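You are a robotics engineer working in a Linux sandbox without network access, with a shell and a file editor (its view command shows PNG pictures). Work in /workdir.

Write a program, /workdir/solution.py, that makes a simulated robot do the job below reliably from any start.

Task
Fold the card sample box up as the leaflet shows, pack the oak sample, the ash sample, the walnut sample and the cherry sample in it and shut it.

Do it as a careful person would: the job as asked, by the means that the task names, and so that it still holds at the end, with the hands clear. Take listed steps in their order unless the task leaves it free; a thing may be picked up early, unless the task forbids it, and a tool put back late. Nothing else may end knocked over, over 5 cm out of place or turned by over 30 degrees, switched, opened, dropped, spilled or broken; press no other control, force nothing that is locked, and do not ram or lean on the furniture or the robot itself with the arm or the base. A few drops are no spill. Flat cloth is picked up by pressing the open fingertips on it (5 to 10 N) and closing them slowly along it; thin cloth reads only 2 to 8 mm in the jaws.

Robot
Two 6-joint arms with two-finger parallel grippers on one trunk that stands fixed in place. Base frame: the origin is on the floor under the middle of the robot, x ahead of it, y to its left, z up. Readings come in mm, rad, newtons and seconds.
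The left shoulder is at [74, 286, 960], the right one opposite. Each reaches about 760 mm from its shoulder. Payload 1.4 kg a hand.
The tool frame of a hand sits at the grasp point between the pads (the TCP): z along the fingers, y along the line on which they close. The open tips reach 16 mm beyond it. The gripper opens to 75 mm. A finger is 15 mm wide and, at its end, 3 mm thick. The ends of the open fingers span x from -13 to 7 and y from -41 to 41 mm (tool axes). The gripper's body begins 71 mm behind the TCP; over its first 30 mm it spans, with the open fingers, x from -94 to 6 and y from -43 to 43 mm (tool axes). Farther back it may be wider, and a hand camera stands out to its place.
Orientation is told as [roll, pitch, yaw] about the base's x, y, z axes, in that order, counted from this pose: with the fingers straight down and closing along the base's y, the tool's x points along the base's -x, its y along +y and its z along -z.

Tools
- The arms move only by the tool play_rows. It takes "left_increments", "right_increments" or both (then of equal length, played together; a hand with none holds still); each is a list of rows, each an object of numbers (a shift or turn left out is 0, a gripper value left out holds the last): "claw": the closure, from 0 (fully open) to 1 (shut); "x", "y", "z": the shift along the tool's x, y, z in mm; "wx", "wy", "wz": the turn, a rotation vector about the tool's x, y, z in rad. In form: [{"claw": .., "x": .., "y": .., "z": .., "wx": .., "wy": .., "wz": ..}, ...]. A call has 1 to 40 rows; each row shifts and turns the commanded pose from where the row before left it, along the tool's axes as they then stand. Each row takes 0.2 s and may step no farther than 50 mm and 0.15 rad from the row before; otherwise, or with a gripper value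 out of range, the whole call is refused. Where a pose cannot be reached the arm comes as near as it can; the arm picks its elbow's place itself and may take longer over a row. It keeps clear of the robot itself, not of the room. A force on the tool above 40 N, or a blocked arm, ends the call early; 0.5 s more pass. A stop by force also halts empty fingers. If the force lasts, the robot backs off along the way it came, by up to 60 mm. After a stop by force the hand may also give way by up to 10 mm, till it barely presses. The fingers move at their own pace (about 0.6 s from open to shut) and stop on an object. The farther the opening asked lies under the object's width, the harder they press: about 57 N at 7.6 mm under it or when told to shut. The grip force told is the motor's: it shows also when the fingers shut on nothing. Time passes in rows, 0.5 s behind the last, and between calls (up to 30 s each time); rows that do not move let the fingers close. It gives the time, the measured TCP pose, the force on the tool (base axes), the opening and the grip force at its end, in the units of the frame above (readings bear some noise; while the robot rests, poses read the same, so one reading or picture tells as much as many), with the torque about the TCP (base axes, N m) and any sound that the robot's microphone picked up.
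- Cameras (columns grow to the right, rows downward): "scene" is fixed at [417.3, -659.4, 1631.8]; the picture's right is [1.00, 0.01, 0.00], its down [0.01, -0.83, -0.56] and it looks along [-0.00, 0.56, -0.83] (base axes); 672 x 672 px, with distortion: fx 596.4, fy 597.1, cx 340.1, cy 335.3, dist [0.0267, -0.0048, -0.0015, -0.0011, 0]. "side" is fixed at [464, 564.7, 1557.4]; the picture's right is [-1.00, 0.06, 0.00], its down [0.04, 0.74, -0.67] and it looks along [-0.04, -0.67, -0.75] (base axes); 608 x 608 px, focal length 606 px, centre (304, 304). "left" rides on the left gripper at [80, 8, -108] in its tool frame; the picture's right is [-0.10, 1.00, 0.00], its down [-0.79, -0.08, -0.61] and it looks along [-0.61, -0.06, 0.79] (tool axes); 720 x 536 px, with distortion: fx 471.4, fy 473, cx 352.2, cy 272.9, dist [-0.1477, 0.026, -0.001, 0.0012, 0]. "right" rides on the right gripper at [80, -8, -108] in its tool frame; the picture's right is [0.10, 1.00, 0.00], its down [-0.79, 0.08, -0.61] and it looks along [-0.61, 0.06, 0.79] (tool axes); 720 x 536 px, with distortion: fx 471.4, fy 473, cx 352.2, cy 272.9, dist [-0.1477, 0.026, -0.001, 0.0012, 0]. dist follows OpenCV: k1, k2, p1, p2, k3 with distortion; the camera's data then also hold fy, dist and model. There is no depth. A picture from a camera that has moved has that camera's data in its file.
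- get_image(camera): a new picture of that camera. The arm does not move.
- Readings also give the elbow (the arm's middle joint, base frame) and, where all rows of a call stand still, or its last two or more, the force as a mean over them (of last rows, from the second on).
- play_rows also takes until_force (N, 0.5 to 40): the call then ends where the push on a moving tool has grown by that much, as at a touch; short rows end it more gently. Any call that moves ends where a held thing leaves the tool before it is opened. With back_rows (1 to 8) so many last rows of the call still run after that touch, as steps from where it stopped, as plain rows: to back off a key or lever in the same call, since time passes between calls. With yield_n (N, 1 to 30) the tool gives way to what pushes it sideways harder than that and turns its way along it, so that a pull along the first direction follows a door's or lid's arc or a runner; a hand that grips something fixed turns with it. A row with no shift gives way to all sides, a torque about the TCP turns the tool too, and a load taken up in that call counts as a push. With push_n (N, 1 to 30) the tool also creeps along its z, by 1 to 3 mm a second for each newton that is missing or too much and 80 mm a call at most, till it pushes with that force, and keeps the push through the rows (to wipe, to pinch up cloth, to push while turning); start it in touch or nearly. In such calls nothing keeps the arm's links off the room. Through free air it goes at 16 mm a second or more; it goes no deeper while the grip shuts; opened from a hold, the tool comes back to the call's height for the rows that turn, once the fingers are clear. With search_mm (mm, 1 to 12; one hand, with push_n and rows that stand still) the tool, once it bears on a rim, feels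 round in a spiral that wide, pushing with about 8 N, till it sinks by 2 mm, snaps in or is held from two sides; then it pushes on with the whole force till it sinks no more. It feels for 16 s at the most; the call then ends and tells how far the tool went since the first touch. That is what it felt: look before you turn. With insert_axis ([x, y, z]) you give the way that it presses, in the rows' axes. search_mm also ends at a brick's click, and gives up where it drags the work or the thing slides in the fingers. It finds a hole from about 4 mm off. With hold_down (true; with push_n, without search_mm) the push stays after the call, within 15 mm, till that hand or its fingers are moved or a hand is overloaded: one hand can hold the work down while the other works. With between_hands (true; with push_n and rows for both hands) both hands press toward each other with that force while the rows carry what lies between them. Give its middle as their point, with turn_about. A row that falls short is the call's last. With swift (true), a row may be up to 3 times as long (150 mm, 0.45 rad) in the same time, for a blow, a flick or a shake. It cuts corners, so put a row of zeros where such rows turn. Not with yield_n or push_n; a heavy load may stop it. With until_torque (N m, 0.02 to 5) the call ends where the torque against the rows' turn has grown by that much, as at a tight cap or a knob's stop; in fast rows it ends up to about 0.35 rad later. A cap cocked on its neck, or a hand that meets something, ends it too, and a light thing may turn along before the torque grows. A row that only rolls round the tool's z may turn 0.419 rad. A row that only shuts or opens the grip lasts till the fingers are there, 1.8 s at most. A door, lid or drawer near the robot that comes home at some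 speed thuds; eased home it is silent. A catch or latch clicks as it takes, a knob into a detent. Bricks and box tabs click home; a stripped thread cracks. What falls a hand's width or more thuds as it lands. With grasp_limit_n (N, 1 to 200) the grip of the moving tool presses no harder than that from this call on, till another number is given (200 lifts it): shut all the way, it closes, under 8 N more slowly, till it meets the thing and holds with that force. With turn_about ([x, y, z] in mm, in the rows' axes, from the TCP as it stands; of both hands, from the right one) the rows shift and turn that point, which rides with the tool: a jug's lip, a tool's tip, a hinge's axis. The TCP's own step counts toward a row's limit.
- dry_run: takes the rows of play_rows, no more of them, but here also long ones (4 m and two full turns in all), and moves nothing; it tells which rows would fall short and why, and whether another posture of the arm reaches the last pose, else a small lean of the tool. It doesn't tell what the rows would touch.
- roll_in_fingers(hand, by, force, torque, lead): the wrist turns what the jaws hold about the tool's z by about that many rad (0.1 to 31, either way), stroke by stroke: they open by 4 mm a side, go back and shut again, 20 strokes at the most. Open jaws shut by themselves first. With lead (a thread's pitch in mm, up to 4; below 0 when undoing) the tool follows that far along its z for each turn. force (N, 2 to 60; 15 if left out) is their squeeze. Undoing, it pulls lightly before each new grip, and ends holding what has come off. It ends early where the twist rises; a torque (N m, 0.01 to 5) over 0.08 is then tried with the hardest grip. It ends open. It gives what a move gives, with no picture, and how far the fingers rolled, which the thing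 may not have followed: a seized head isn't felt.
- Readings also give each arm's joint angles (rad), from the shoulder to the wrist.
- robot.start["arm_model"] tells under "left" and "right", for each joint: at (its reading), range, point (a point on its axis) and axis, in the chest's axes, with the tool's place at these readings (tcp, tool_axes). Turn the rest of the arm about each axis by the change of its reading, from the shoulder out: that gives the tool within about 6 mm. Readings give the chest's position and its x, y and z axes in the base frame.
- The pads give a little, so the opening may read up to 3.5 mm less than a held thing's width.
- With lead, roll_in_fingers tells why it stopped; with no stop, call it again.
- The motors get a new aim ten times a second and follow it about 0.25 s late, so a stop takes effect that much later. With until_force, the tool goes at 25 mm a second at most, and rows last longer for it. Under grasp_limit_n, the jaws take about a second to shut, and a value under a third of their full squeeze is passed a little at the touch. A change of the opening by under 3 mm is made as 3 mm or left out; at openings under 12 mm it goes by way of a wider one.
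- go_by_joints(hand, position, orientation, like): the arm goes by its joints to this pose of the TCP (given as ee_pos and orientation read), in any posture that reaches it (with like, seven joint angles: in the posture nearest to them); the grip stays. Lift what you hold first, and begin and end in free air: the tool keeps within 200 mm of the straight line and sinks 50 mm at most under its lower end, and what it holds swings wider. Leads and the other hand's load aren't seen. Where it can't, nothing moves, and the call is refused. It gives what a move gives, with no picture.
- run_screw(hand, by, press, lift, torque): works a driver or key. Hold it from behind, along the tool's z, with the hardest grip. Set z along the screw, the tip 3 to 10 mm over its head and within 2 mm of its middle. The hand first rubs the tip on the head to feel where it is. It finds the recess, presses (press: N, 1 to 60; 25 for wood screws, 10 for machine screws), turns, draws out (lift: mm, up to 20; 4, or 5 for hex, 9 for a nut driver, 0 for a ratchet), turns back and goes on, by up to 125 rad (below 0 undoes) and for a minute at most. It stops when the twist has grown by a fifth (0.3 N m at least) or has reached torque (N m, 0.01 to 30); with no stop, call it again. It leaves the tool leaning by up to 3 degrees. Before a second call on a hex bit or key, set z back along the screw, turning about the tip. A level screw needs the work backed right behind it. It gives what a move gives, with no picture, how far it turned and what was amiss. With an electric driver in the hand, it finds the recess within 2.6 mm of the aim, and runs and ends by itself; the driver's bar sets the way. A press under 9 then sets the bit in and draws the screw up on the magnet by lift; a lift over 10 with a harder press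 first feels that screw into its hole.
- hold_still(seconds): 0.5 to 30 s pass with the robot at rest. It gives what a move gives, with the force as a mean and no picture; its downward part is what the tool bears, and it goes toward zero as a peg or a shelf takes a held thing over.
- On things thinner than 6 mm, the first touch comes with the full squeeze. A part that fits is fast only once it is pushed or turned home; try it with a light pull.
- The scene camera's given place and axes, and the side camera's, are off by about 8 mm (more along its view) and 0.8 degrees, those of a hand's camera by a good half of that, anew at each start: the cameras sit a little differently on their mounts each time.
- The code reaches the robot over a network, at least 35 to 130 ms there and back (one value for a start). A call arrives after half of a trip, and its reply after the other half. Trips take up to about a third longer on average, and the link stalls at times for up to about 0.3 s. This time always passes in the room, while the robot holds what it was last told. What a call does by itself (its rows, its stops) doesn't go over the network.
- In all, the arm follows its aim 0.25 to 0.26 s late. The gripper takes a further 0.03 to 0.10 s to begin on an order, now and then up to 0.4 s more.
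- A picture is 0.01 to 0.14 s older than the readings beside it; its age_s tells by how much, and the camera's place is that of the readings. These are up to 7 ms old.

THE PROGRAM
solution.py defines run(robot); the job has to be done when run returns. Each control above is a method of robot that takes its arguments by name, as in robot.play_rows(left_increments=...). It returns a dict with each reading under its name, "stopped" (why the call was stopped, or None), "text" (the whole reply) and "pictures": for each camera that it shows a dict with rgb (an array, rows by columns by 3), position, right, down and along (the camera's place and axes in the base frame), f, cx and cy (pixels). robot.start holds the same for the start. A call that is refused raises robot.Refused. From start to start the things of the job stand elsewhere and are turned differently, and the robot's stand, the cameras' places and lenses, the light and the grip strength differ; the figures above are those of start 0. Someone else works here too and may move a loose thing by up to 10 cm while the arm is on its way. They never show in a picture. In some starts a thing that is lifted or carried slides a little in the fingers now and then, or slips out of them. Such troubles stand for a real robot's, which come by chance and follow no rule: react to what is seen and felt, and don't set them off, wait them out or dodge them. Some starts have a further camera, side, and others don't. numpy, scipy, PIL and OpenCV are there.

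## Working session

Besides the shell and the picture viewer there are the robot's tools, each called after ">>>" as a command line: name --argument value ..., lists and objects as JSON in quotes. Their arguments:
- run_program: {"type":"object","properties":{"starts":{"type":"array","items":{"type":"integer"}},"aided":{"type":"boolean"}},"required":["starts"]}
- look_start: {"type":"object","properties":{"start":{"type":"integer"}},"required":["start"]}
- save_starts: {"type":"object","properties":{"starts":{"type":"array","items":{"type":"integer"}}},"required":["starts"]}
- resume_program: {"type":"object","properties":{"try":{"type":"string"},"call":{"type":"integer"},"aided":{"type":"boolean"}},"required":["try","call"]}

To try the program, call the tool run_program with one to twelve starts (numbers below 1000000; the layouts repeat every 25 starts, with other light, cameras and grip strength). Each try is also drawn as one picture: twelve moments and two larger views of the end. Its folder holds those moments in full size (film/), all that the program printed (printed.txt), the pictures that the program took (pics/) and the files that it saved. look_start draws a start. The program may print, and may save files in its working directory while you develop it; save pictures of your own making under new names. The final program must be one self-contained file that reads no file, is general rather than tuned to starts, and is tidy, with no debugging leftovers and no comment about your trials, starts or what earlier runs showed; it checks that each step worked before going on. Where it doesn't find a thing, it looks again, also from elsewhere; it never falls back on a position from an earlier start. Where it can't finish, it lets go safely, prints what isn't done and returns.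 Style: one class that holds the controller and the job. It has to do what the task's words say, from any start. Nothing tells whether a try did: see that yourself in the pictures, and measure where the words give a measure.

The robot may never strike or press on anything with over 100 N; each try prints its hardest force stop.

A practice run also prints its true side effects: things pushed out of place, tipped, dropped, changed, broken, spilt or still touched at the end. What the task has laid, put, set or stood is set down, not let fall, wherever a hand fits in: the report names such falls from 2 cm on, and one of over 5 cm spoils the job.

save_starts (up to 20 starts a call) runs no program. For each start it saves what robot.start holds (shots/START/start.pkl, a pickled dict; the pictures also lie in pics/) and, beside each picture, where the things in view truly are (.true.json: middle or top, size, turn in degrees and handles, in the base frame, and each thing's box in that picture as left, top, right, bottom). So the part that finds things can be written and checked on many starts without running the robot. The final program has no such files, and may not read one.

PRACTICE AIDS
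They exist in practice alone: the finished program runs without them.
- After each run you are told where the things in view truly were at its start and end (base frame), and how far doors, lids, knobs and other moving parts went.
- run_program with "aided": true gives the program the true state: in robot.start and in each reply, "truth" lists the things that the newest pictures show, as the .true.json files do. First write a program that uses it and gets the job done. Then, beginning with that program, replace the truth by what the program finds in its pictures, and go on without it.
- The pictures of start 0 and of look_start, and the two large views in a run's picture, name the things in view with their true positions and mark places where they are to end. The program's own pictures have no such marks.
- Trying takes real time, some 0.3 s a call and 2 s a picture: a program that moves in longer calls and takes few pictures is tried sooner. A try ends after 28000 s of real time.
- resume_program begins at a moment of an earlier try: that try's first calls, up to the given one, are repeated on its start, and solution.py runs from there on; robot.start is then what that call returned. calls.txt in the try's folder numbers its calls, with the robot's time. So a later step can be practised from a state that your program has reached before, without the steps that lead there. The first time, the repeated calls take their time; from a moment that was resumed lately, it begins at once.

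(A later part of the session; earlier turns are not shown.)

```bash
cd /workdir && cat src/3_sight.py src/6_survey.py
```

```text
    # ------------------------------------------------------------------ pictures

    def photo(self, camera):
        """A new picture with the best known pose of its camera, and maps of what its pixels show."""
        lens = self.robot.get_image(camera=camera)['pictures'][camera]
        view = SimpleNamespace(camera=camera, lens=lens)
        view.told = frame_of([lens['right'], lens['down'], lens['along']], lens['position'])
        if camera in HANDS:
            view.joints = self.read_joints(camera)
            view.torque = self.gravity(camera, view.joints)
            view.mount = invert(self.chain(camera, view.joints)[0]) @ view.told
        view.pose = self.camera_pose(view)
        self.read_colours(view)
        return view

    def camera_pose(self, view, error=None):
        if view.camera not in HANDS:
            return view.told @ self.fixed_cameras[view.camera]
        error = self.arms[view.camera].error if error is None else error
        return self.corrected(view.camera, view.joints, view.torque, error) @ view.mount @ nudge(error[12:18])

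    def read_colours(self, view):
        """Card and table are both brown, but card is yellower, in light and in shade alike."""
        blurred = cv2.GaussianBlur(view.lens['rgb'].astype(np.float32), (0, 0), 0.9)
        red, green, blue = np.log(blurred + 3).transpose(2, 0, 1)
        colour = np.dstack([2 * green - red - blue, red - blue, green])
        if view.camera not in self.table_colour:
            pixels = self.top_down(view, colour, self.grid((450, 0), (130, 520), 6)).reshape(-1, 3)
            brown = pixels[(pixels[:, 1] > 0.3) & (pixels[:, 2] > 3.6)]
            self.table_colour[view.camera] = np.median(brown[brown[:, 0] < np.percentile(brown[:, 0], 15) + 0.11], 0)
        view.colour = colour - self.table_colour[view.camera]
        yellow, warmth, light = view.colour.transpose(2, 0, 1)
        view.brown = np.clip((warmth + 0.3) / 0.15, 0, 1) * np.clip((light + 1.7) / 0.4, 0, 1)
        view.card = view.brown * np.clip((yellow - 0.095) / 0.08, -1, 1)

    @staticmethod
    def project(view, points, pose=None):
        lens = view.lens
        x, y, z = np.moveaxis(carry(invert(view.pose if pose is None else pose), points), -1, 0)
        x, y = x / np.maximum(z, 1), y / np.maximum(z, 1)
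        k1, k2, p1, p2, k3 = lens.get('dist', np.zeros(5))
        r2 = np.minimum(x * x + y * y, 2)
        scale = 1 + r2 * (k1 + r2 * (k2 + r2 * k3))
        column = x * scale + 2 * p1 * x * y + p2 * (r2 + 2 * x * x)
        row = y * scale + 2 * p2 * x * y + p1 * (r2 + 2 * y * y)
        return np.stack([lens['f'] * column + lens['cx'], lens.get('fy', lens['f']) * row + lens['cy']], -1)

    @staticmethod
    def grid(centre, reach, step, height=0):
        """Points of a level plane over the table, x along the rows and y along the columns."""
        x, y = (middle + step * np.arange(-(half // step), half // step + 1) for middle, half in zip(centre, reach))
        return np.stack(np.meshgrid(x, y, [TABLE + height], indexing='ij'), -1)[:, :, 0]

    def top_down(self, view, image, grid):
        pixels = self.project(view, grid).astype(np.float32)
        return cv2.remap(image.astype(np.float32), pixels[..., 0], pixels[..., 1], cv2.INTER_LINEAR)

    # ------------------------------------------------------------------ seeing the box

    def box_frame(self, place=None):
        """The box frame for a place (x, y, heading of the lid); it is left-handed with the lid on the right."""
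        x, y, lid = self.place if place is None else place
        return frame(np.c_[self.mirror * heading(lid - 90), heading(lid), UP], (x, y, TABLE))

    def posed(self, place, angles):
        box = self.box_frame(place)
        return {name: box @ panel for name, panel in panel_frames(angles).items()}

    def locate(self, views, centre, reach, headings):
        """Search the table for the box's silhouette; give the best place and how much of it is borne out."""
        step, half = 4, 360
        grid = self.grid(centre, np.add(reach, half), step)
        maps = [self.top_down(view, view.card, grid) for view in views]
        best = (-np.inf, None)
        for lid in headings:
            panels, score, area = self.posed((*centre, lid), self.angles), 0, 0
            for view, card in zip(views, maps):
                eye, shape = view.pose[:3, 3], np.zeros((2 * half // step + 1,) * 2, np.uint8)
                for name, pose in panels.items():
                    rays = carry(pose, SLABS[name].corners) - eye
                    shadow = eye + rays * (TABLE - eye[2]) / np.minimum(rays[:, 2:], -20)
                    cells = ((shadow[:, :2] - centre + half) / step)[:, ::-1]
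                    cv2.fillConvexPoly(shape, cv2.convexHull(np.int32(cells * 16)), 1, shift=4)
                border = cv2.dilate(shape, np.ones((7, 7))) - shape
                score = score + cv2.matchTemplate(card, np.float32(shape) - border, cv2.TM_CCORR)
                area += shape.sum() + border.sum()
            row, column = np.unravel_index(score.argmax(), score.shape)
            if score.max() / area > best[0]:
                best = score.max() / area, np.r_[grid[row + half // step, column + half // step, :2], lid]
        return best[1], best[0]

    @staticmethod
    def first_hits(panels, eye, rays, owners=-1):
        """How far each ray goes till it meets a panel other than its own, and how far that one faces up."""
        nearest, facing = np.full(len(rays), np.inf), np.zeros(len(rays))
        for index, (name, pose) in enumerate(panels.items()):
            planes, local = SLABS[name].planes, carry(invert(pose), eye)
            slope = planes[:, :3] @ pose[:3, :3].T @ rays.T + 1e-9
            reach = -(planes[:, :3] @ local + planes[:, 3])[:, None] / slope
            enter, leave = np.where(slope < 0, reach, 0).max(0), np.where(slope > 0, reach, np.inf).min(0)
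            met = (enter < np.minimum(leave, nearest)) & (owners != index)
            nearest[met], facing[met] = enter[met], pose[2, 2] * np.sign(local[2])
        return nearest, facing

    def contours(self, view, panels, names):
        """Points on the rims of these panels that the view shows, against other card or against the room.

        A cut face that is turned from the light looks dark, so there the rim ends with the broad face.
        """
        eye, parts = view.pose[:3, 3], []
        for index, (name, pose) in enumerate(panels.items()):
            if name in names:
                local, normals = SLABS[name].points.copy(), SLABS[name].normals
                to_eye = unit(carry(invert(pose), eye) - local)
                face, cut = np.sign(to_eye[:, 2]), (to_eye * normals).sum(1)
                lit = (cut > 0) & (normals @ pose[2, :3] > face * pose[2, 2] - 0.3)
                local[:, 2] = CARD * ((face > 0) ^ lit)
                outward = unit(np.cross(np.cross(UP, normals), to_eye))
                outward *= np.sign((outward * (normals - UP * (face * cut)[:, None])).sum(1))[:, None]
                parts.append((np.full(len(local), index), local, carry(pose, local), outward @ pose[:3, :3].T,
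                              CARD * np.maximum(cut, 0) * ~lit))
        owners, local, points, outward, dark = map(np.concatenate, zip(*parts))
        rays = unit(np.r_[points + 4.5 * outward, points - outward] - eye)
        outside, inside = self.first_hits(panels, eye, rays, np.tile(owners, 2))[0].reshape(2, -1) - size(points - eye)
        pixels = self.project(view, points)
        across = self.project(view, points + outward) - pixels
        framed = (pixels > 4).all(1) & (pixels < np.subtract(view.card.shape[::-1], 5)).all(1)
        seen = (outside > 12) & (inside > -5) & framed
        seen &= unit(points - eye) @ view.pose[:3, 2] > 0.7
        return SimpleNamespace(owners=owners[seen], local=local[seen], pixels=pixels[seen], normals=unit(across[seen]),
                               dark=(across * dark[:, None])[seen], outer=np.isinf(outside[seen]))

    @staticmethod
    def find_edges(view, rim, reach):
        """Across each contour point, the offset (px) and the strength (0 to 1) of the best edge within reach."""
        spacing = max(0.5, reach / 30)
        offsets = spacing * np.arange(-int(reach / spacing) - 8, int(reach / spacing) + 9)
        lines = rim.pixels[:, None] + offsets[:, None] * rim.normals[:, None]
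        card, beyond, yellow, light = (
            map_coordinates(image, [at[..., 1], at[..., 0]], order=1, mode='nearest') for image, at in (
                (view.card, lines), (view.card, lines + rim.dark[:, None]),
                (view.colour[..., 0], lines), (view.colour[..., 2], lines)))
        inner, outer = np.roll(uniform_filter1d(card, 7), 5, 1), np.roll(uniform_filter1d(beyond, 7), -5, 1)
        glow = np.exp(light)
        fall = -gaussian_filter1d(yellow * glow, 1.5, order=1) * 36 * (inner > 0.3) * (outer < 0.3)
        shade = abs(gaussian_filter1d(light, 1.5, order=1)) * 9 * (np.minimum(inner, outer) > 0.1)
        glow = np.median(glow[:, :len(offsets) // 2], 1)[:, None]
        strength = np.where(rim.outer[:, None], fall / glow, shade)[:, 7:-7]
        rated = np.tanh(strength) * (1 - 0.4 * abs(offsets[7:-7]) / reach)
        peaks = (strength[:, 1:-1] >= strength[:, :-2]) & (strength[:, 1:-1] >= strength[:, 2:])
        rows, best = np.arange(len(lines)), (rated[:, 1:-1] * peaks).argmax(1)
        before, top, after = (strength[rows, best + shift] for shift in range(3))
        fine = np.clip((before - after) / (2 * (before - 2 * top + after) - 1e-9), -0.5, 0.5)
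        return offsets[8:-8][best] + spacing * fine, np.clip(top, 0, 1) * peaks[rows, best]

    def fit(self, views, reaches, place_spread, camera_spread, hinges=(), names=PANELS):
        """Fit the box's place, these hinges and the views' poses to the edges, searching ever nearer.

        Gives the share of the outline that the pictures bear out, and how sure the last view's pose is.
        """
        hinges, poses = list(hinges), [view.pose for view in views]
        start = np.r_[self.place, [self.angles[name] for name in hinges]]
        spread = np.concatenate([place_spread, [6] * len(hinges)] + [camera_spread(view) for view in views])
        change, count = np.zeros(len(spread)), len(start)

        def model(change):
            values = start + change[:count]
            return self.posed(values[:3], {**self.angles, **dict(zip(hinges, values[3:]))})

        for reach in reaches:
            panels = model(change)
            varied = [np.array(list(model(change + 0.01 * row).values())) for row in np.eye(len(change))[:count]]
            slopes, offsets, weights, outer = [], [], [], []
            for index, view in enumerate(views):
                rim = self.contours(view, panels, names)
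                offset, strength = self.find_edges(view, rim, reach)
                points = [np.einsum('nij,nj->ni', frames[rim.owners, :3, :3], rim.local) + frames[rim.owners, :3, 3]
                          for frames in varied + [np.array(list(panels.values()))]]
                moved = [(self.project(view, points[i]) - rim.pixels) / 0.01 for i in range(count)]
                moved += [np.zeros_like(rim.pixels)] * 6 * index
                moved += [(self.project(view, points[-1], view.pose @ nudge(1e-4 * row)) - rim.pixels) / 1e-4
                          for row in np.eye(6)]
                moved += [np.zeros_like(rim.pixels)] * 6 * (len(views) - 1 - index)
                slopes.append((np.array(moved) * rim.normals).sum(-1).T)
                offsets.append(offset)
                weights.append(strength * (strength > 0.3) * np.where(rim.outer, 1, 0.3))
                within = tuple(np.int32(rim.pixels[:, ::-1] - 3 * rim.normals[:, ::-1]).T)
                outer.append(rim.outer & (abs(view.card[within]) > 0.4))
            slope, offset, weight, outer = map(np.concatenate, (slopes, offsets, weights, outer))
            prior, step = (max(reach, 2) / 2 / spread) ** 2, np.zeros(len(change))
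            for sharpness in np.linspace(1, 4, 8):
                trust = weight / (1 + (sharpness * (offset - slope @ step) / max(reach, 4)) ** 2) ** 2
                information = (slope.T * trust) @ slope + np.diag(prior)
                step = np.linalg.solve(information, (slope.T * trust) @ offset - prior * change)
            change += step
            for index, view in enumerate(views):
                view.pose = poses[index] @ nudge(change[count + 6 * index:][:6])
        self.place = (start + change[:count])[:3]
        self.angles.update(zip(hinges, (start + change[:count])[3:]))
        agreeing = outer & (weight > 0) & (abs(offset - slope @ step) < 1.5)
        return agreeing.sum() / max(outer.sum(), 60), np.linalg.inv(information)[-6:, -6:]

    # ------------------------------------------------------------------ getting about

    def way(self, point, along=-UP, side=-U, gap=None, force=ZERO, pad=None, free=(), place=None):
        """A way point from box coordinates.  With `pad`, the point is the end of the pad on that side."""
        box, at = self.box_frame(place), TIP
        axes = box[:3, :3]
        pose = tool_pose(carry(box, point), axes @ along, axes @ side, ZERO)
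        if pad is not None:
            at = TIP + (np.clip(-100 * pose[2, 0], -5, 6.5), np.sign(pose[:3, 1] @ axes @ pad) * gap / 2, 0)
        return Way(pose @ frame(origin=-at), gap, axes @ force, at, [axes @ direction for direction in free])

    def stance(self, u, v, z, lean_u, lean_v, side, **more):
        return self.way((u, v, z), (lean_u, lean_v, -1), heading(side), **more)

    def shifted(self, way, along_v, height):
        return raised(way._replace(pose=frame(origin=along_v * heading(self.place[2])) @ way.pose), height)

    def corners(self, place=None):
        panels = self.posed(self.place if place is None else place, self.angles)
        return np.concatenate([carry(pose, SLABS[name].corners) for name, pose in panels.items()])

    def retire(self, hand):
        """Take a hand to its own end of the box, from where its camera sees the whole of it."""
        goal = self.stance(*WATCH[hand == self.rear], gap=75, place=self.home)
        if abs(self.arms[hand].way.pose - goal.pose).max() > 0.01:
            self.travel(hand, goal._replace(gap=None))
            self.move({hand: goal})

    @staticmethod
    def lookout(hand, x, y, side):
        sign = 1 if hand == 'left' else -1
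        return Way(tool_pose(np.array([x, sign * y, TABLE + 250]), -UP, heading(sign * side)), 75)

    def look_out(self, lookout):
        """Take both hands to a lookout, and a picture with each of the fixed cameras."""
        for hand in HANDS:
            self.travel(hand, self.lookout(hand, *lookout))
        return [self.photo(camera) for camera in self.fixed_cameras]

    def look(self, hinges=()):
        """Fit the model to new pictures from both ends, seeking the box more widely if need be; give the views."""
        place, angles = self.place, dict(self.angles)
        for attempt in range(3):
            if attempt == 2:
                self.find_blank()
            for hand in HANDS:
                self.retire(hand)
            views = [self.photo(camera) for camera in (*HANDS, 'scene')]
            if attempt == 1:
                self.place, _ = self.locate(views, place[:2], (120, 120), place[2] + np.arange(-48, 49, 4))
            if self.track(views, hinges) > 0.62 - 0.06 * attempt:
                return views
            self.angles = dict(angles)
        raise RuntimeError('the box does not look as it should')

    # ------------------------------------------------------------------ the survey

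    def find_blank(self):
        for lookout in LOOKOUTS:
            found = [self.locate([view], np.array([450, 0]), (200, 360), range(0, 360, 6)) + (view,)
                     for view in self.look_out(lookout)]
            self.place, score, view = max(found, key=lambda match: match[1])
            if score > 0.6:
                self.fit([view], (8, 5, 3, 2), (10, 10, 5), lambda _: [1e-3] * 3 + [1e-6] * 3)
                return
        raise RuntimeError('the blank is nowhere to be seen')

    def sight_blank(self, count, lift):
        """Calibrate all cameras and both arms on the flat blank, and start again if it is moved meanwhile."""
        for _ in range(3):
            self.find_blank()
            before, sightings = self.place, []
            for hand, stances in zip((self.front, self.rear), SIGHTS):
                for stance in stances[:count]:
                    self.travel(hand, raised(self.stance(*stance, gap=75, place=self.home), lift))
                    view = self.photo(hand)
                    doubt = self.register(view)
                    if doubt is not None:
                        sightings.append(SimpleNamespace(view=view, doubt=doubt, round=len(self.sightings),
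                                                         place=before, seen=invert(self.box_frame()) @ view.pose))
                self.travel(hand, self.lookout(hand, *LOOKOUTS[0]))
            self.find_blank()
            if size(self.place[:2] - before[:2]) < 8 and abs(wrap(self.place[2] - before[2])) < 2:
                self.sightings += sightings
                if all(sum(seen.view.camera == hand for seen in self.sightings) >= 4 for hand in HANDS):
                    self.calibrate()
                    for view in self.look_out(LOOKOUTS[0]):
                        if self.register(view) is not None:
                            self.fixed_cameras[view.camera] = invert(view.told) @ view.pose
                    return
            count += 3
        raise RuntimeError('the hand cameras do not see the blank well enough')

    def find_table_edge(self):
        """The x of the table's near edge, from the pictures that were taken over the table."""
        grid, votes = self.grid((260, 0), (110, 450), 2), 0
        for view in (sighting.view for sighting in self.sightings if sighting.view.pose[0, 3] > 300):
            table = self.top_down(view, view.card < -0.3, grid)
            floor = self.top_down(view, view.colour[..., 1] < -0.3, grid)
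            votes = votes + (table[3:] * floor[:-3]).sum(1)
        return grid[np.argmax(gaussian_filter1d(votes, 1)), 0, 0] + 3

    def survey(self):
        """Find the blank and choose its first working place, with its near edges well on or well off the table."""
        for hand in HANDS:
            self.resync(hand)
        self.find_blank()
        self.mirror = 1 if sin(self.place[2]) > 0 else -1
        self.rear, self.front = HANDS[::self.mirror]
        self.home = self.bench = np.array([390.0, -115 * self.mirror, 93 * self.mirror])
        self.sight_blank(6, 70)
        edge = self.table_edge = self.find_table_edge()
        self.home = np.r_[max(390, edge + 159) if edge < 264 else np.clip(390, edge + 116, edge + 122), self.bench[1:]]

    def find_samples(self, woods):
        """Search the whole table for these samples, from one lookout after the other."""
        tiles = [(x, y) for x in (370, 620) for y in range(-560, 600, 224)]
        for wood in woods:
            self.samples.pop(wood, None)
        for lookout in LOOKOUTS:
            views = self.look_out(lookout) + [self.photo(hand) for hand in HANDS]
            for wood in (wood for wood in woods if wood not in self.samples):
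                score, place = max((self.spot(view, wood, tile) for view in views for tile in tiles),
                                   key=lambda match: match[0])
                if score > 0.77:
                    self.samples[wood] = place
            if all(wood in self.samples for wood in woods):
                return
        raise RuntimeError('a sample is nowhere to be seen')
```

```bash
cd /workdir && ls runs/073_start216/pics/*.png | xargs -n1 basename | sort -n | tail -24 | tr '\n' ' '; echo; grep -c get_image runs/073_start216/calls.txt; grep get_image runs/073_start216/calls.txt | tail -32 | tr '\n' ';'; ls runs/073_start216; cat wrap.py; cat tr.sh
```

```text
925_left.png 926_right.png 927_scene.png 957_left.png 958_right.png 959_scene.png 989_left.png 990_right.png 991_scene.png 1023_left.png 1024_right.png 1025_scene.png 1026_left.png 1027_right.png 1028_scene.png 1031_scene.png 1032_side.png 1035_scene.png 1036_side.png 1039_scene.png 1040_side.png 1045_left.png 1046_right.png 1047_scene.png 
161
800 1313.8 s get_image;801 1313.8 s get_image;841 1373.7 s get_image;842 1373.9 s get_image;843 1374.0 s get_image;878 1430.5 s get_image;879 1430.6 s get_image;880 1430.7 s get_image;881 1431.4 s get_image;882 1431.5 s get_image;883 1431.6 s get_image;913 1482.9 s get_image;914 1483.0 s get_image;915 1483.1 s get_image;945 1529.5 s get_image;946 1529.5 s get_image;947 1529.7 s get_image;979 1586.3 s get_image;980 1586.5 s get_image;981 1586.5 s get_image;982 1591.4 s get_image;983 1591.5 s get_image;984 1591.6 s get_image;987 1605.6 s get_image;988 1605.7 s get_image;991 1612.9 s get_image;992 1613.0 s get_image;995 1622.3 s get_image;996 1622.4 s get_image;1001 1636.0 s get_image;1002 1636.0 s get_image;1003 1636.1 s get_image;calls.txt
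film
film.png
pics
printed.txt
solution.py
"""dev wrapper round final.BoxPacker: truth logging/override, trace, checkpoints"""
import os,re,pickle,shutil,time,traceback,copy
os.environ['OMP_NUM_THREADS']=os.environ['OPENBLAS_NUM_THREADS']='1'
import numpy as np,cv2
cv2.setNumThreads(1)
import final
from final import *
np.set_printoptions(precision=1,suppress=True,linewidth=200)
SHORT={n:''.join(w[0] for w in n.split()) for n in HINGES}; SHORT.update({'far side':'fs','flap':'flap','lid':'lid','far wing':'Fw','near wing':'Nw'})
I=lambda v:str(np.round(v).astype(int).tolist()).replace(' ','')
def tname(n,mirror):
    far,near=('right','left')[::mirror]
    return {'flap':'lid flap'}.get(n,n.replace('wing','lid wing').replace('far',far).replace('near',near))
class Proxy:
    def __init__(s,robot): s.r=robot; s.start=robot.start; s.Refused=robot.Refused; s.T={}; s.seen=set(); s.calls=0; s.dev=None; s.note(robot.start)
    def note(s,r):
        for l in r.get('text','').split('\n'):
            if re.search('sound|click|hear|thud|micro',l): print('   SOUND',s.calls,l[:150],[k for k in r if 'hear' in k])
        if r.get('stopped') or any('reach' in k for k in r): print('   STOP',s.calls,r.get('stopped'),[(k,r[k]) for k in r if 'reach' in k],r.get('text','')[:200].replace('\n','/'))
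        if 'truth' not in r: return
        s.seen=set()
        for t in r['truth']:
            n=t['name'].replace('card sample box','').strip(); o=s.T.get(n); s.T[n]=t; s.seen.add(n)
            if o and (n=='' or 'sample' in n) and s.dev and size(np.subtract(o['centre'],t['centre']))>20 and s.dev.act not in('slide','transfer'): print('   JUMP',n or 'box',I(o['centre']),I(t['centre']),'call',s.calls,s.dev.act)
    def __getattr__(s,name):
        def call(**kw):
            r=getattr(s.r,name)(**kw); s.calls+=1; s.note(r)
            if s.dev and 'left_ee_pos' in r: s.dev.reading=r; s.dev.trace()
            if name=='get_image': r['pictures'][kw['camera']]['call']=s.calls
            return r
        return call
class Dev(BoxPacker):
    vision=False; fake=False; stop=None; act=''
    def __init__(s,robot,ck=None):
        p=Proxy(robot); s.G=np.eye(4); s.count=0; s.skip=0; s.depth=0; s.looks=0; s.t0=time.time()
        if ck:
            o=pickle.load(open(ck,'rb')); p.T,p.calls=o.pop('T'),o.pop('calls'); p.start=dict(robot.start,pictures=o.pop('cams')); s.__dict__.update(o); s.skip=s.count+(4 if int(ck.split('runs/')[1][:3])<=68 else 0); s.count=0; s.t0=time.time()
            s.robot=p; s.troubles=(RuntimeError,robot.Refused); print('resumed at call',p.calls)
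            if 'left_ee_pos' in robot.start and not s.fake: assert np.allclose(robot.start['left_ee_pos'],s.reading['left_ee_pos'],atol=3),'wrong checkpoint'
        else: super().__init__(p)
        p.dev=s
        if not s.fake: shutil.copy('/workdir/final.py','final_used.py')
    def true_place(s):
        T=s.robot.T; b=T['']; a=np.radians(b['yaw']); c=complex(*b['centre'][:2]); seen=s.robot.seen
        pv={'left side':(-91.6,0),'right side':(91.6,0),'front wall':(0,-76.6),'back wall':(0,76.6)}; flat=lambda n:n in seen and abs(T[n]['now'])<3
        if flat('back wall'): pv['lid']=(0,124.5)
        if flat('back wall') and flat('lid'): pv['lid flap']=(0,267.6)
        if flat('front wall'): pv['wall top']=(0,-124.5)
        A=np.array([complex(*p) for n,p in pv.items() if n in seen]+[0]); Z=np.array([complex(*T[n]['pivot'][:2]) for n in pv if n in seen]+[c])
        if len(A)>=4: a=np.angle(((Z-Z.mean())*np.conj(A-A.mean())).sum()); c=Z.mean()-A.mean()*np.exp(1j*a)
        return s.mine(np.array([c.real,c.imag,np.degrees(a)+90]))
    def mine(s,p): return np.r_[carry(s.G,[p[0],p[1],0])[:2],wrap(p[2]+np.degrees(np.arctan2(s.G[1,0],s.G[0,0])))]
    def true_angles(s): return {n:float(s.robot.T.get(tname(n,s.mirror),{}).get('now',0)) for n in HINGES}
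    def true_sample(s,w): t=s.robot.T[w+' sample']; return s.mine([*t['centre'][:2],t['yaw']-90])
    def ang(s,A,seen=False): return ' '.join('%s=%.0f'%(SHORT[n],a) for n,a in A.items() if abs(a)>1.5 and (not seen or tname(n,s.mirror) in s.robot.seen))
    def trace(s):
        if s.fake or '' not in s.robot.T or not all(hasattr(a,'way') for a in s.arms.values()): return
        B=s.box_frame(); o=[]
        for h in(s.front,s.rear):
            a=s.arms[h]; w=a.way; T=s.true_pose(h); q=s.read_joints(h); J=s.jacobian(h,q,w.at)[1][:3]/1000
            F=np.linalg.lstsq(J.T/(STIFFNESS*FRICTION)[:,None],(a.sent_joints-q)/FRICTION,rcond=None)[0]; R=B[:3,:3].T
            o.append('p%s e%s F%s w%s g%.0f/%.0f'%(I(carry(invert(B),carry(w.pose,w.at))),I(R@(carry(T,w.at)-carry(w.pose,w.at))),I(R@F),I(R@(w.force+a.extra)),s.read_gap(h),s.reading[h+'_grasp_force']))
        p=s.true_place()
        with open('trace.txt','a') as f: print(s.robot.calls,s.act,'|',' | '.join(o),'| box',I(np.r_[carry(invert(B),[*p[:2],0])[:2],wrap(p[2]-s.place[2])]),s.robot.T[''].get('tilt') or '',s.ang(s.true_angles(),True),file=f)
    def survey(s):
        if s.skip: return
        super().survey()
        print('edge %d home %s'%(s.table_edge,I(s.home)))
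        s.count=0; s.save('survey')
    def find_samples(s,woods):
        if s.count+1<=s.skip and not s.depth: return
        super().find_samples(woods)
        if '' in s.robot.T: print('samples err',[I(np.r_[(p-s.true_sample(w))[:2],wrap((p-s.true_sample(w))[2])]) for w,p in s.samples.items() if w in woods and w+' sample' in s.robot.T])
    def sight_blank(s,*a):
        if a[0]==6: return super().sight_blank(*a)
        s.count+=1
        if s.count<=s.skip: return
        s.act='sight'; super().sight_blank(*a); s.save('sighted')
    def calibrate(s):
        super().calibrate(); o=''
        if '' in s.robot.T: s.G=np.eye(4); p=s.true_place(); s.G=s.box_frame()@invert(s.box_frame(p)); o='place err %s'%(s.place-p)
        for h in HANDS:
            E=np.array([difference(x.view.pose,s.camera_pose(x.view)) for x in s.sightings if x.view.camera==h]); o+=' | %s n%d res %s cam %s'%(h[0],len(E),np.median(abs(E[:,:3]),0),s.arms[h].error[12:15])
        print('calib',o)
        pickle.dump([(s.light(x.view),x.doubt,x.seen,x.round,x.place) for x in s.sightings],open('sightings.pkl','wb'))
    @staticmethod
    def light(v): return SimpleNamespace(**{k:x for k,x in vars(v).items() if k not in('colour','card','brown','lens')},lens={k:x for k,x in v.lens.items() if k!='rgb'})
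    def track(s,views,hinges):
        if '' not in s.robot.T:
            s.looks+=1; pr=(s.place.copy(),dict(s.angles)); r=super().track(views,hinges); A=s.angles
            pickle.dump(dict(views=[s.light(v) for v in views],colour=s.table_colour,prior=pr,true=(s.place,dict(A)),hinges=hinges,mirror=s.mirror,doing=s.doing,act=s.act,home=s.home,packed=set(s.packed)),open('look_%02d.pkl'%s.looks,'wb'))
            print('%d %s> %s %s | %.2f'%(s.robot.calls,s.act,I(np.r_[(s.place-s.home)[:2],wrap(s.place[2]-s.home[2])]),' '.join('%s=%.0f'%(SHORT[n],a) for n,a in A.items() if abs(a-pr[1][n])>3),r)); return r
        place,A=s.true_place(),s.true_angles(); s.looks+=1
        pickle.dump(dict(views=[s.light(v) for v in views],colour=s.table_colour,prior=(s.place.copy(),dict(s.angles)),true=(place,A),hinges=hinges,mirror=s.mirror,doing=s.doing,act=s.act,home=s.home,packed=set(s.packed)),open('look_%02d.pkl'%s.looks,'wb'))
        ch={n:a for n,a in A.items() if abs(a-s.told.get(n,0))>2.5} if hasattr(s,'told') else A; s.told=A
        o='%d %s> %s %s'%(s.robot.calls,s.act,I(np.r_[(place-s.home)[:2],wrap(place[2]-s.home[2])]),' '.join('%s=%.0f'%(SHORT[n],a) for n,a in ch.items() if abs(a)>1.5 or hasattr(s,'first')))
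        s.first=1
        if s.vision:
            r=super().track(views,hinges); e=np.r_[(s.place-place)[:2],wrap(s.place[2]-place[2])]
            o+=' |%s%s %s'%(' SHARE %.2f'%r if r<.72 else '',' ERR %s'%e if size(e[:2])>2.5 or abs(e[2])>.9 else '',' '.join('%s%+.0f'%(SHORT[n],s.angles[n]-a) for n,a in A.items() if abs(s.angles[n]-a)>5))
        else: s.place,s.angles,r=place,A,1
        print(o); return r
    def still_there(s,h,w,*a):
        sp=s.spot; got=[]; s.spot=lambda *b:(got.append(sp(*b)),got[-1])[1]; e=s.samples[w].copy()
        try: r=super().still_there(h,w,*a)
        finally: del s.spot
        if not s.fake and got[0][1] is not None and w+' sample' in s.robot.T: d=got[0][1]-s.true_sample(w); print('  S',s.robot.calls,w,'%.2f'%got[0][0],'err',I(np.r_[d[:2],wrap(d[2])]),'moved',I((got[0][1]-e)[:2]),r)
        return r
    def step(s,doing,*a,**k):
        if s.depth: return super().step(doing,*a,**k)
        s.count+=1
        if s.count<=s.skip: return
        if s.stop and s.stop in doing: raise KeyboardInterrupt
        s.depth=1; n=s.robot.calls
        try: super().step(doing,*a,**k)
        finally: s.depth=0
        if s.robot.calls>n: s.save(doing)
    def save(s,doing):
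        if s.fake: return
        o={k:v for k,v in s.__dict__.items() if k not in('robot','troubles')}; o['reading']={k:v for k,v in s.reading.items() if k!='pictures'}
        o['sightings']=[SimpleNamespace(**dict(vars(x),view=s.light(x.view))) for x in s.sightings]
        if doing=='survey': o['count']=1e-9
        pickle.dump(dict(o,T=s.robot.T,calls=s.robot.calls,cams=dict.fromkeys(s.robot.start['pictures'])),open('ck_%04d.pkl'%s.robot.calls,'wb'))
        with open('steps.txt','a') as f: print(s.robot.calls,doing,'%.0fs'%(time.time()-s.t0),file=f)
    def back_off(s):
        print('   back_off at call',s.robot.calls,s.act); super().back_off()
def _tag(name):
    def f(s,*a,**k):
        s.act=name; return getattr(super(Dev,s),name)(*a,**k)
    setattr(Dev,name,f)
for n in 'slide pinch fold_side fold_ear right_side raise_front push_front lock_front fold_wing fold_flap break_back raise_back shut transfer hover'.split(): _tag(n)
def go(robot,cks=None,cls=None,**kw):
    st=int(re.search(r'start(\d+)',os.getcwd()).group(1)) if 'start' in os.getcwd() else -1; ck=(cks or {}).get(st)
    for k,v in kw.items(): setattr(Dev,k,v)
    import sys; out=sys.stdout; sys.stdout=open('log.txt','w',buffering=1)
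    Dev.st=st; s=(cls or Dev)(robot,ck and '/workdir/runs/%03d_start%d/ck_%04d.pkl'%(ck[0],st,ck[1]))
    try: s.finish()
    except KeyboardInterrupt: print('stop')
    except Exception: print(traceback.format_exc()[-1200:])
    print('calls',s.robot.calls,'real %.0f s cpu %.0f s'%(time.time()-s.t0,time.process_time())); sys.stdout=out; print(s.doing)
#!/bin/sh
# tr.sh RUN START FROM TO [f|r|b]
awk -v a=$3 -v b=$4 '$1>=a && $1<=b' runs/$1_start$2/trace.txt | python3 -c "
import sys,re
w='${5:-b}'; last={}
for l in sys.stdin:
    p=[x.strip() for x in l.split('|')]; A=dict(re.findall(r'(\w+)=(-?\d+)',p[3])); box=p[3].split()[1]
    ch=' '.join('%s=%s'%(k,v) for k,v in A.items() if abs(int(v)-int(last.get(k,0)))>1)
    for k,v in A.items():
        if abs(int(v)-int(last.get(k,0)))>1: last[k]=v
    print(p[0].split()[0],p[1] if w in 'fb' else '',p[2] if w in 'rb' else '',box,ch)
"
```

```bash
cd /workdir && python3 - <<'E'
import cv2,numpy as np
d='runs/073_start216/pics/'
rows=[]
for ks in (['989_left','990_right','991_scene'],['1023_left','1024_right','1025_scene']):
    r=[]
    for k in ks:
        im=cv2.imread(d+k+'.png')
        if 'scene' in k: im=im[170:470,130:530]
        im=cv2.resize(im,(560,420)); cv2.putText(im,k,(5,20),0,.6,(0,0,255),2); r.append(im)
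    rows.append(np.hstack(r))
cv2.imwrite('v/a.png',np.vstack(rows))
E
cat runs/073_start216/pics/1023_left.json | head -c 1200; ls *.py *.sh
```

```text
{"position": [404.0, 388.4, 1028.1], "right": [0.985, -0.1698, -0.0307], "down": [-0.0944, -0.6787, 0.7284], "along": [-0.1446, -0.7145, -0.6845], "f": 471.4, "cx": 352.2, "cy": 272.9, "fy": 473.0, "dist": [-0.1477, 0.026, -0.001, 0.0012, 0], "model": "radial", "age_s": 0.035}an.sh
build.sh
cal1.py
cal2.py
ck.py
core.py
dev.py
ds.py
e1.py
ed.py
exp.py
fake.py
final.py
final_064.py
final_065.py
final_067.py
final_072.py
fit0.py
fit1.py
fk.py
fkall.sh
geo0.py
hd.py
hv.py
id1.py
job.py
last.py
lib.py
mk.sh
mo.py
model.py
mont.py
o1.py
o2.py
o3.py
opt.py
ov.py
q.py
reach.py
rect0.py
rect1.py
solution.py
t1.py
t2.py
t3.py
t4.py
t5.py
t6.py
t7.py
t8.py
t9.py
tk.py
tr.py
tr.sh
tv.py
wrap.py
```

View /workdir/v/a.png

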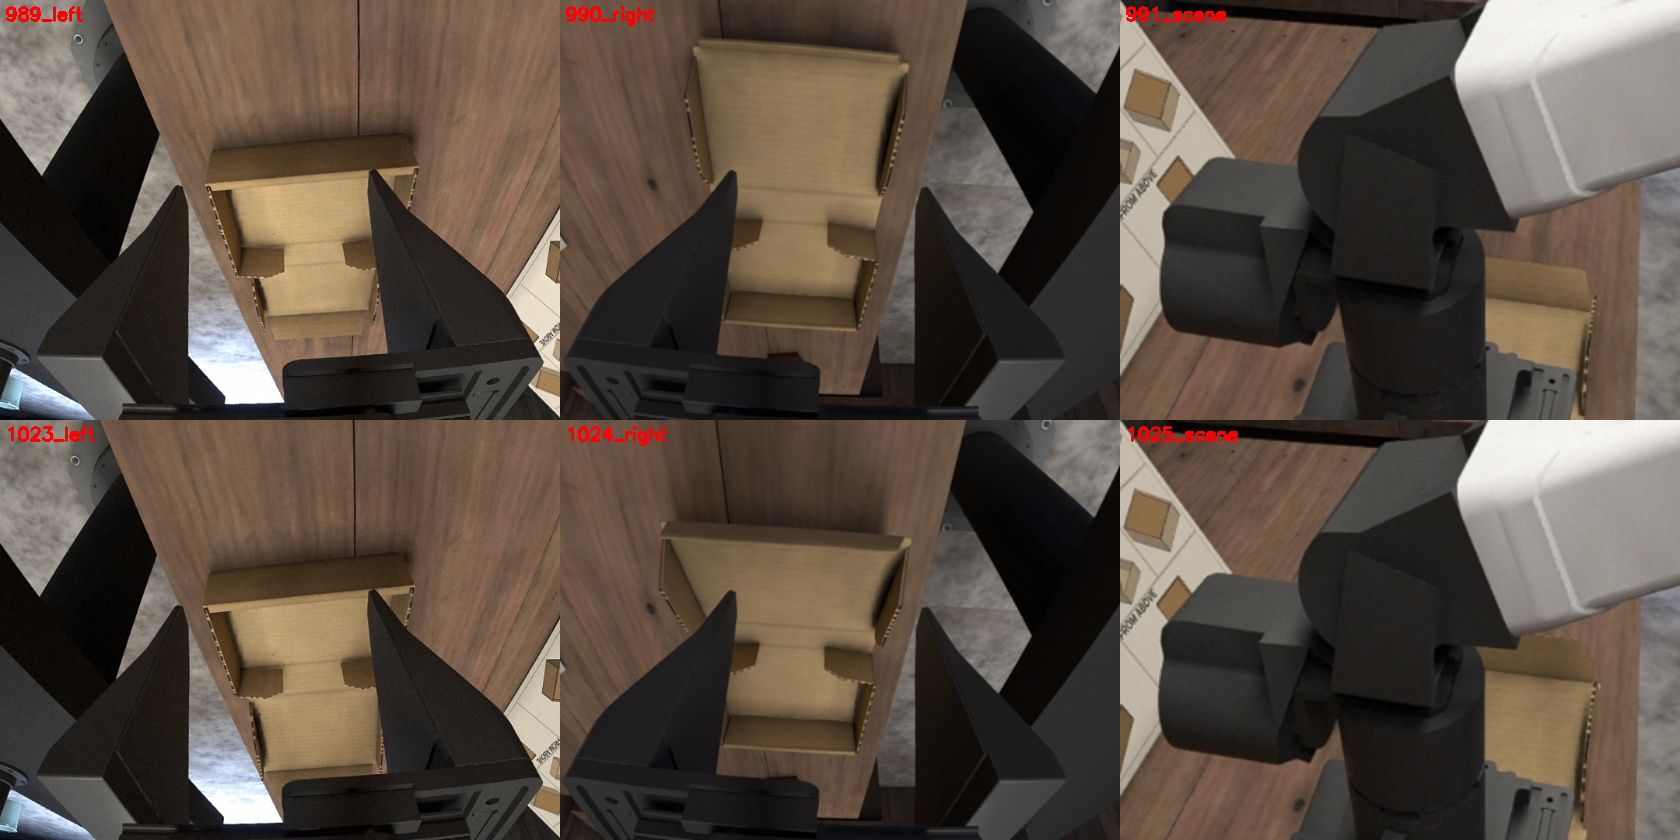

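```bash
cd /workdir && cat tk.py; echo ------; cat tv.py; echo -----; cat ed.py; echo ----; cat an.sh; echo; sed -n 1,140p src/1_head.py
```

```text
"""python3 tk.py ACT[,ACT] [every] [glob]: evaluate track offline"""
from ds import *
from multiprocessing import Pool
def one(f):
    s,L,vs=get(f); t=time.process_time(); H={'break_back':['back wall','lid'],'raise_back':['back wall','lid']}.get(L['act'],L['hinges']); r=s.track(vs,H); p,A=L['true']
    e={n:s.angles[n]-A[n] for n in HINGES}; e['roll']=sum(e[n] for n in ROLL); e['wall top']=e['inner wall']=0
    if A['front wall']>30: e['far front ear']=e['near front ear']=0
    if A['lid']>80: e['far wing']=e['near wing']=e['flap']=e['far back ear']=e['near back ear']=0
    return f,L['act'],np.r_[(s.place-p)[:2],wrap(s.place[2]-p[2])],e,r,time.process_time()-t,A,L['hinges']
if __name__=='__main__':
    acts=sys.argv[1].split(','); ev=int(sys.argv[2]) if len(sys.argv)>2 else 1
    X=[f for f,L in index(*sys.argv[3:4]) if (L['act'] in acts or acts==['all']) and size(L['true'][0][:2]-L['home'][:2])<200][::ev]
    R=Pool(2).map(one,X,1); S=dict(SHORT,roll='roll')
    for a in sorted({r[1] for r in R}):
        Q=[r for r in R if r[1]==a]; E=np.array([r[2] for r in Q])
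        print(a,len(Q),'rms',np.sqrt((E**2).mean(0)),'share %.2f..%.2f'%(min(r[4] for r in Q),max(r[4] for r in Q)),'t %.1f'%np.mean([r[5] for r in Q]),' '.join('%s%+.1f~%.1f'%(S[n],np.median(v),np.std(v)) for n in S for v in [[r[3][n] for r in Q if abs(r[6].get(n,sum(r[6][k] for k in ROLL)))>5]] if len(v)>1 and np.any(v)))
        for f,_,e,h,sh,t,A,H in Q:
            bad=' '.join('%s%+.0f(%.0f)'%(S[n],x,A.get(n,sum(A[k] for k in ROLL))) for n,x in h.items() if abs(x)>float(os.environ.get('T',5)))
            if bad or size(e[:2])>3 or abs(e[2])>1: print('   ',f[5:-4].replace('_start',':').replace('look_',''),e,'%.2f'%sh,[S[x] for x in H],bad)
------
from ds import *
ims=[]
for a in sys.argv[1:]:
    r,rest=a.split(':'); st,n=rest.split('/'); s,L,vs=get(f'runs/{r}_start{st}/look_{n}.pkl')
    H={'break_back':['back wall','lid'],'raise_back':['back wall','lid']}.get(L['act'],L['hinges']); s.track(vs,H); N=riding_on(H)
    print(a,'est',{SHORT[n]:round(x) for n,x in s.angles.items() if abs(x)>2},'true',{SHORT[n]:round(x) for n,x in L['true'][1].items() if abs(x)>2})
    for v in vs:
        k=2 if v.camera=='scene' else 1; im=draw(s,v,s.place,s.angles,k=k); c=(k*s.project(v,s.corners()[:60]).mean(0)).astype(int)
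        ims.append(im[max(0,c[1]-230):,max(0,c[0]-250):][:460,:500])
save(ims,3)
-----
def rep(f,a,b):
    f='/workdir/'+f; t=open(f).read(); assert t.count(a)==1,(f,t.count(a),a[:60]); open(f,'w').write(t.replace(a,b))
def func(f,name,new):
    import re
    f='/workdir/'+f; t=open(f).read(); m=re.search(r'^    (@staticmethod\n    )?def %s\(.*?(?=^    def |^    @|^    # ----|\Z|^\S)'%name,t,re.S|re.M); assert m,name
    open(f,'w').write(t[:m.start()]+(new.strip('\n')+'\n\n' if new.strip() else '')+t[m.end():])
----
# sh an.sh RUN : anomalies and retry counts
for d in runs/$1_start*; do echo "== ${d#runs/} $(grep -oE '^[0-9]+ [a-z_]+>' $d/log.txt | cut -d' ' -f2 | sort | uniq -c | awk '{printf "%s%s ",$2,$1}')"
grep -E "Stopped|Not fin|JUMP|SHARE|ERR|\| +[a-zA-Z]+[-+]|False|thud|Trace|Error|^edge" $d/log.txt | cut -c1-${W:-150}; done

"""Fold the card sample box, pack the four wood samples in it and shut it.

The flat blank is the yardstick: both arms and all cameras are calibrated against its outline.
It is then slid to a place that both hands reach, and a hinged model of it is fitted to new
pictures after every fold.  Folds are planned in the box frame: origin under the middle of the
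base, u across and away from the robot, v toward the lid, z up.  Lengths are mm, forces N, and
fold and lean angles degrees.
"""
import re
from collections import namedtuple
from contextlib import suppress
from itertools import product
from types import SimpleNamespace

import cv2
import numpy as np
from scipy.ndimage import gaussian_filter1d, map_coordinates, uniform_filter1d
from scipy.optimize import least_squares, lsq_linear
from scipy.spatial import ConvexHull
from scipy.spatial.transform import Rotation

U, V, UP = np.eye(3)
ZERO = np.zeros(3)
HANDS = ('left', 'right')
TABLE = 740.0
GENTLY, SLOWLY = 3.5, 10

# The arms: moving joints, their stiffness (N m/rad) and friction (rad), and points of the hand.
JOINTS = [0, 1, 3, 4, 5, 6]
STIFFNESS = np.array([80, 80, 80, 10, 10, 10.0])
FRICTION = np.array([5, 15, 8, 11, 11, 10]) * 1e-3
NEUTRAL = np.array([0, 0.7, 1.5, 0.8, 1.57, 0])
FINGERS_DOWN = np.diag([-1.0, 1, -1])
TIP = np.array([0, 0, 16.0])
PALM = np.array([-94, 0, -71.0])
CAMERA = np.array([89, 0, -120.0])
WRIST = np.array([-44, 0, -167.0])
CHEST = np.array([0, 0, 960.0])
TRUNK_PLATE = (140, 830)

# An arm's errors: joint offsets, sag per N m, shift and turn of its camera and of its base.
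ERROR_MEAN = np.r_[np.zeros(6), 0, 0.001, 0.001, 0.012, 0.0155, 0.0015, np.zeros(10), -0.014, 0]
ERROR_SPREAD = np.r_[[0.04] * 6, [0.001] * 3, [0.003] * 3, [4] * 3, [0.01] * 3, [15] * 3, [0.007] * 3]

CARD = 3.0
SAMPLE = np.array([58.0, 44.0, 17.0])
# The samples' label (middle, length, width), and log colours against the table (yellow, warmth, light).
LABEL = (14, 17, 37)
LABEL_COLOUR = (0.12, -0.27, 0.74)
WOODS = {'oak': (0.2, 0.23, 0.44), 'cherry': (-0.18, 0.48, -0.1),
         'ash': (0.19, -0.09, 0.76), 'walnut': (-0.06, 0.12, -0.29)}
# How much each counts from afar, and from close by, where the hand casts its shadow.
COLOUR_WEIGHTS = np.float32([2, 1.2, 1])
CLOSE_WEIGHTS = np.float32([4, 2.5, 0.3])
SIDES = {1: 'far', -1: 'near'}

# Where the left hand looks over the table from (x, y, heading of its camera side); the right one mirrors it.
LOOKOUTS = [(300, 420, 180), (330, 230, 150), (300, 540, 200)]

# Stances in the box frame (u, v, z, lean along u, lean along v, heading of the camera side),
# first for the hand at the front of the box, then for the hand at its lid.
WATCH = [(-15, -175, 180, 0, 0.18, 270), (-15, 295, 180, 0, -0.12, 90)]
SIGHTS = [
    [(60, -130, 50, -0.2, 0.3, 270), (-30, -150, 50, 0.4, -0.3, 210), (-50, -20, 70, -0.4, 0.5, 180),
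     (10, 30, 100, 0.4, -0.3, 210), (-80, -40, 50, 0.4, 0.3, 90), (-110, -180, 100, 0.4, 0.3, 270),
     (-20, -200, 50, -0.3, 0.5, 210), (-80, 30, 100, -0.3, -0.3, 120), (10, -170, 70, -0.4, 0.4, 270)],
    [(60, 190, 50, -0.1, -0.5, 120), (-30, 280, 50, 0.3, 0.3, 150), (10, 60, 70, -0.3, -0.2, 240),
     (-90, 150, 50, 0.4, -0.5, 210), (-40, 310, 50, -0.4, -0.3, 180), (20, 280, 100, 0.4, -0.5, 90),
     (-70, 60, 100, 0.4, 0.3, 120), (70, 280, 50, -0.4, -0.5, 120), (-60, 310, 70, -0.2, 0.3, 90)]]

# The edges that get folded: a point of the hinge, the way to the edge and its length, the camera side.
Flap = namedtuple('Flap', 'hinge outward length side')
FLAPS = {'far side': Flap((91.6, -20), U, 47.8, V), 'near side': Flap((-91.6, -26), -U, 47.8, -V),
         'far wing': Flap((87, 211), U, 40, V), 'near wing': Flap((-87, 211), -U, 40, V),
         'inner wall': Flap((0, -131.4), -V, 46, -U), 'flap': Flap((0, 267.6), V, 40.7, -U)}
ROLL = ['front wall', 'wall top', 'inner wall']
BACK = ['back wall', 'lid']
LOCKED = {**dict.fromkeys(ROLL, 89.5), 'far side': 89, 'near side': 89, 'far front ear': 90, 'near front ear': 90}
EAR_LEANS = {'far back ear': (0.1, -0.13, 213), 'near back ear': (0, -0.27, 207),
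             'far front ear': (0.05, 0.05, 150), 'near front ear': (0, 0.05, 125)}

# Points to slide the box by, the best first, again for the front hand and for the other.
PINS = [[('inner wall', u, -152) for u in (0, 60, -60)] + [('base', u, -40) for u in (0, 30, -30)],
        [('flap', u, 285) for u in (0, 55, -55)] + [('lid', u, v) for v in (240, 195, 150) for u in (0, 40, -40)]]

# Where along v each hand sets its two samples down, and how far its fingers lean for it.
SLOTS = [(-23, 8), (30, 21)]

Panel = namedtuple('Panel', 'parent pivot axis outline')
Way = namedtuple('Way', 'pose gap force at free', defaults=(None, ZERO, TIP, ()))
Way.__doc__ = """A true pose of the TCP, the jaw opening, and the force to apply at the tool point `at`.
Along the directions in `free` the force counts and the place does not."""


def blank_panels():
    """The panels of the blank, parents first, each with its hinge and its outline when flat."""
    def across(half):
        return half + [(-u, v) for u, v in reversed(half)]

    panels = {'base': Panel(None, (0, 0), U, across([(91.6, -76.6), (91.6, 76.6)]))}
    for name, parent, hinge, half in [
            ('front wall', 'base', -76.6, [(91.5, -124.5), (91.5, -76.6)]),
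            ('wall top', 'front wall', -124.5, [(88.6, -131.4), (88.6, -124.5)]),
            ('inner wall', 'wall top', -131.4, [(32, -177.4), (34, -180.3), (66, -180.3), (68, -177.4),
                                                (85.7, -177.4), (88.6, -131.4)]),
            ('back wall', 'base', 76.6, [(91.5, 76.6), (91.5, 124.5)]),
            ('lid', 'back wall', 124.5, [(87, 124.5), (87, 267.6)]),
            ('flap', 'lid', 267.6, [(82.5, 267.6), (70.3, 308.3)])]:
        panels[name] = Panel(parent, (0, hinge), np.sign(hinge) * U, across(half))
    for sign, side in SIDES.items():
        for name, parent, pivot, axis, outline in [
                ('side', 'base', (91.6 * sign, 0), -sign * V,
                 [(91.6, -73.2), (139.4, -73.2), (139.4, 73.2), (91.6, 73.2)]),
                ('front ear', side + ' side', (0, -73.2), -U,
                 [(94.8, -73.2), (94.8, -133.1), (128, -133.1), (137.6, -112.5), (137.6, -73.2)]),
                ('back ear', side + ' side', (0, 73.2), U,
                 [(94.8, 73.2), (137.6, 73.2), (137.6, 108.5), (128.3, 129), (94.8, 129)]),
                ('wing', 'lid', (87 * sign, 0), -sign * V,
                 [(87, 130), (101, 135.6), (112, 148), (120, 161.5), (127, 176), (127, 246), (87, 262)])]:
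            panels[f'{side} {name}'] = Panel(parent, pivot, axis, [(sign * u, v) for u, v in outline[::sign]])
    return panels


PANELS = blank_panels()
HINGES = list(PANELS)[1:]


def sin(degrees):
    return np.sin(np.radians(degrees))


def cos(degrees):
    return np.cos(np.radians(degrees))


def size(vector):
    return np.linalg.norm(vector, axis=-1)


def unit(vector):
```

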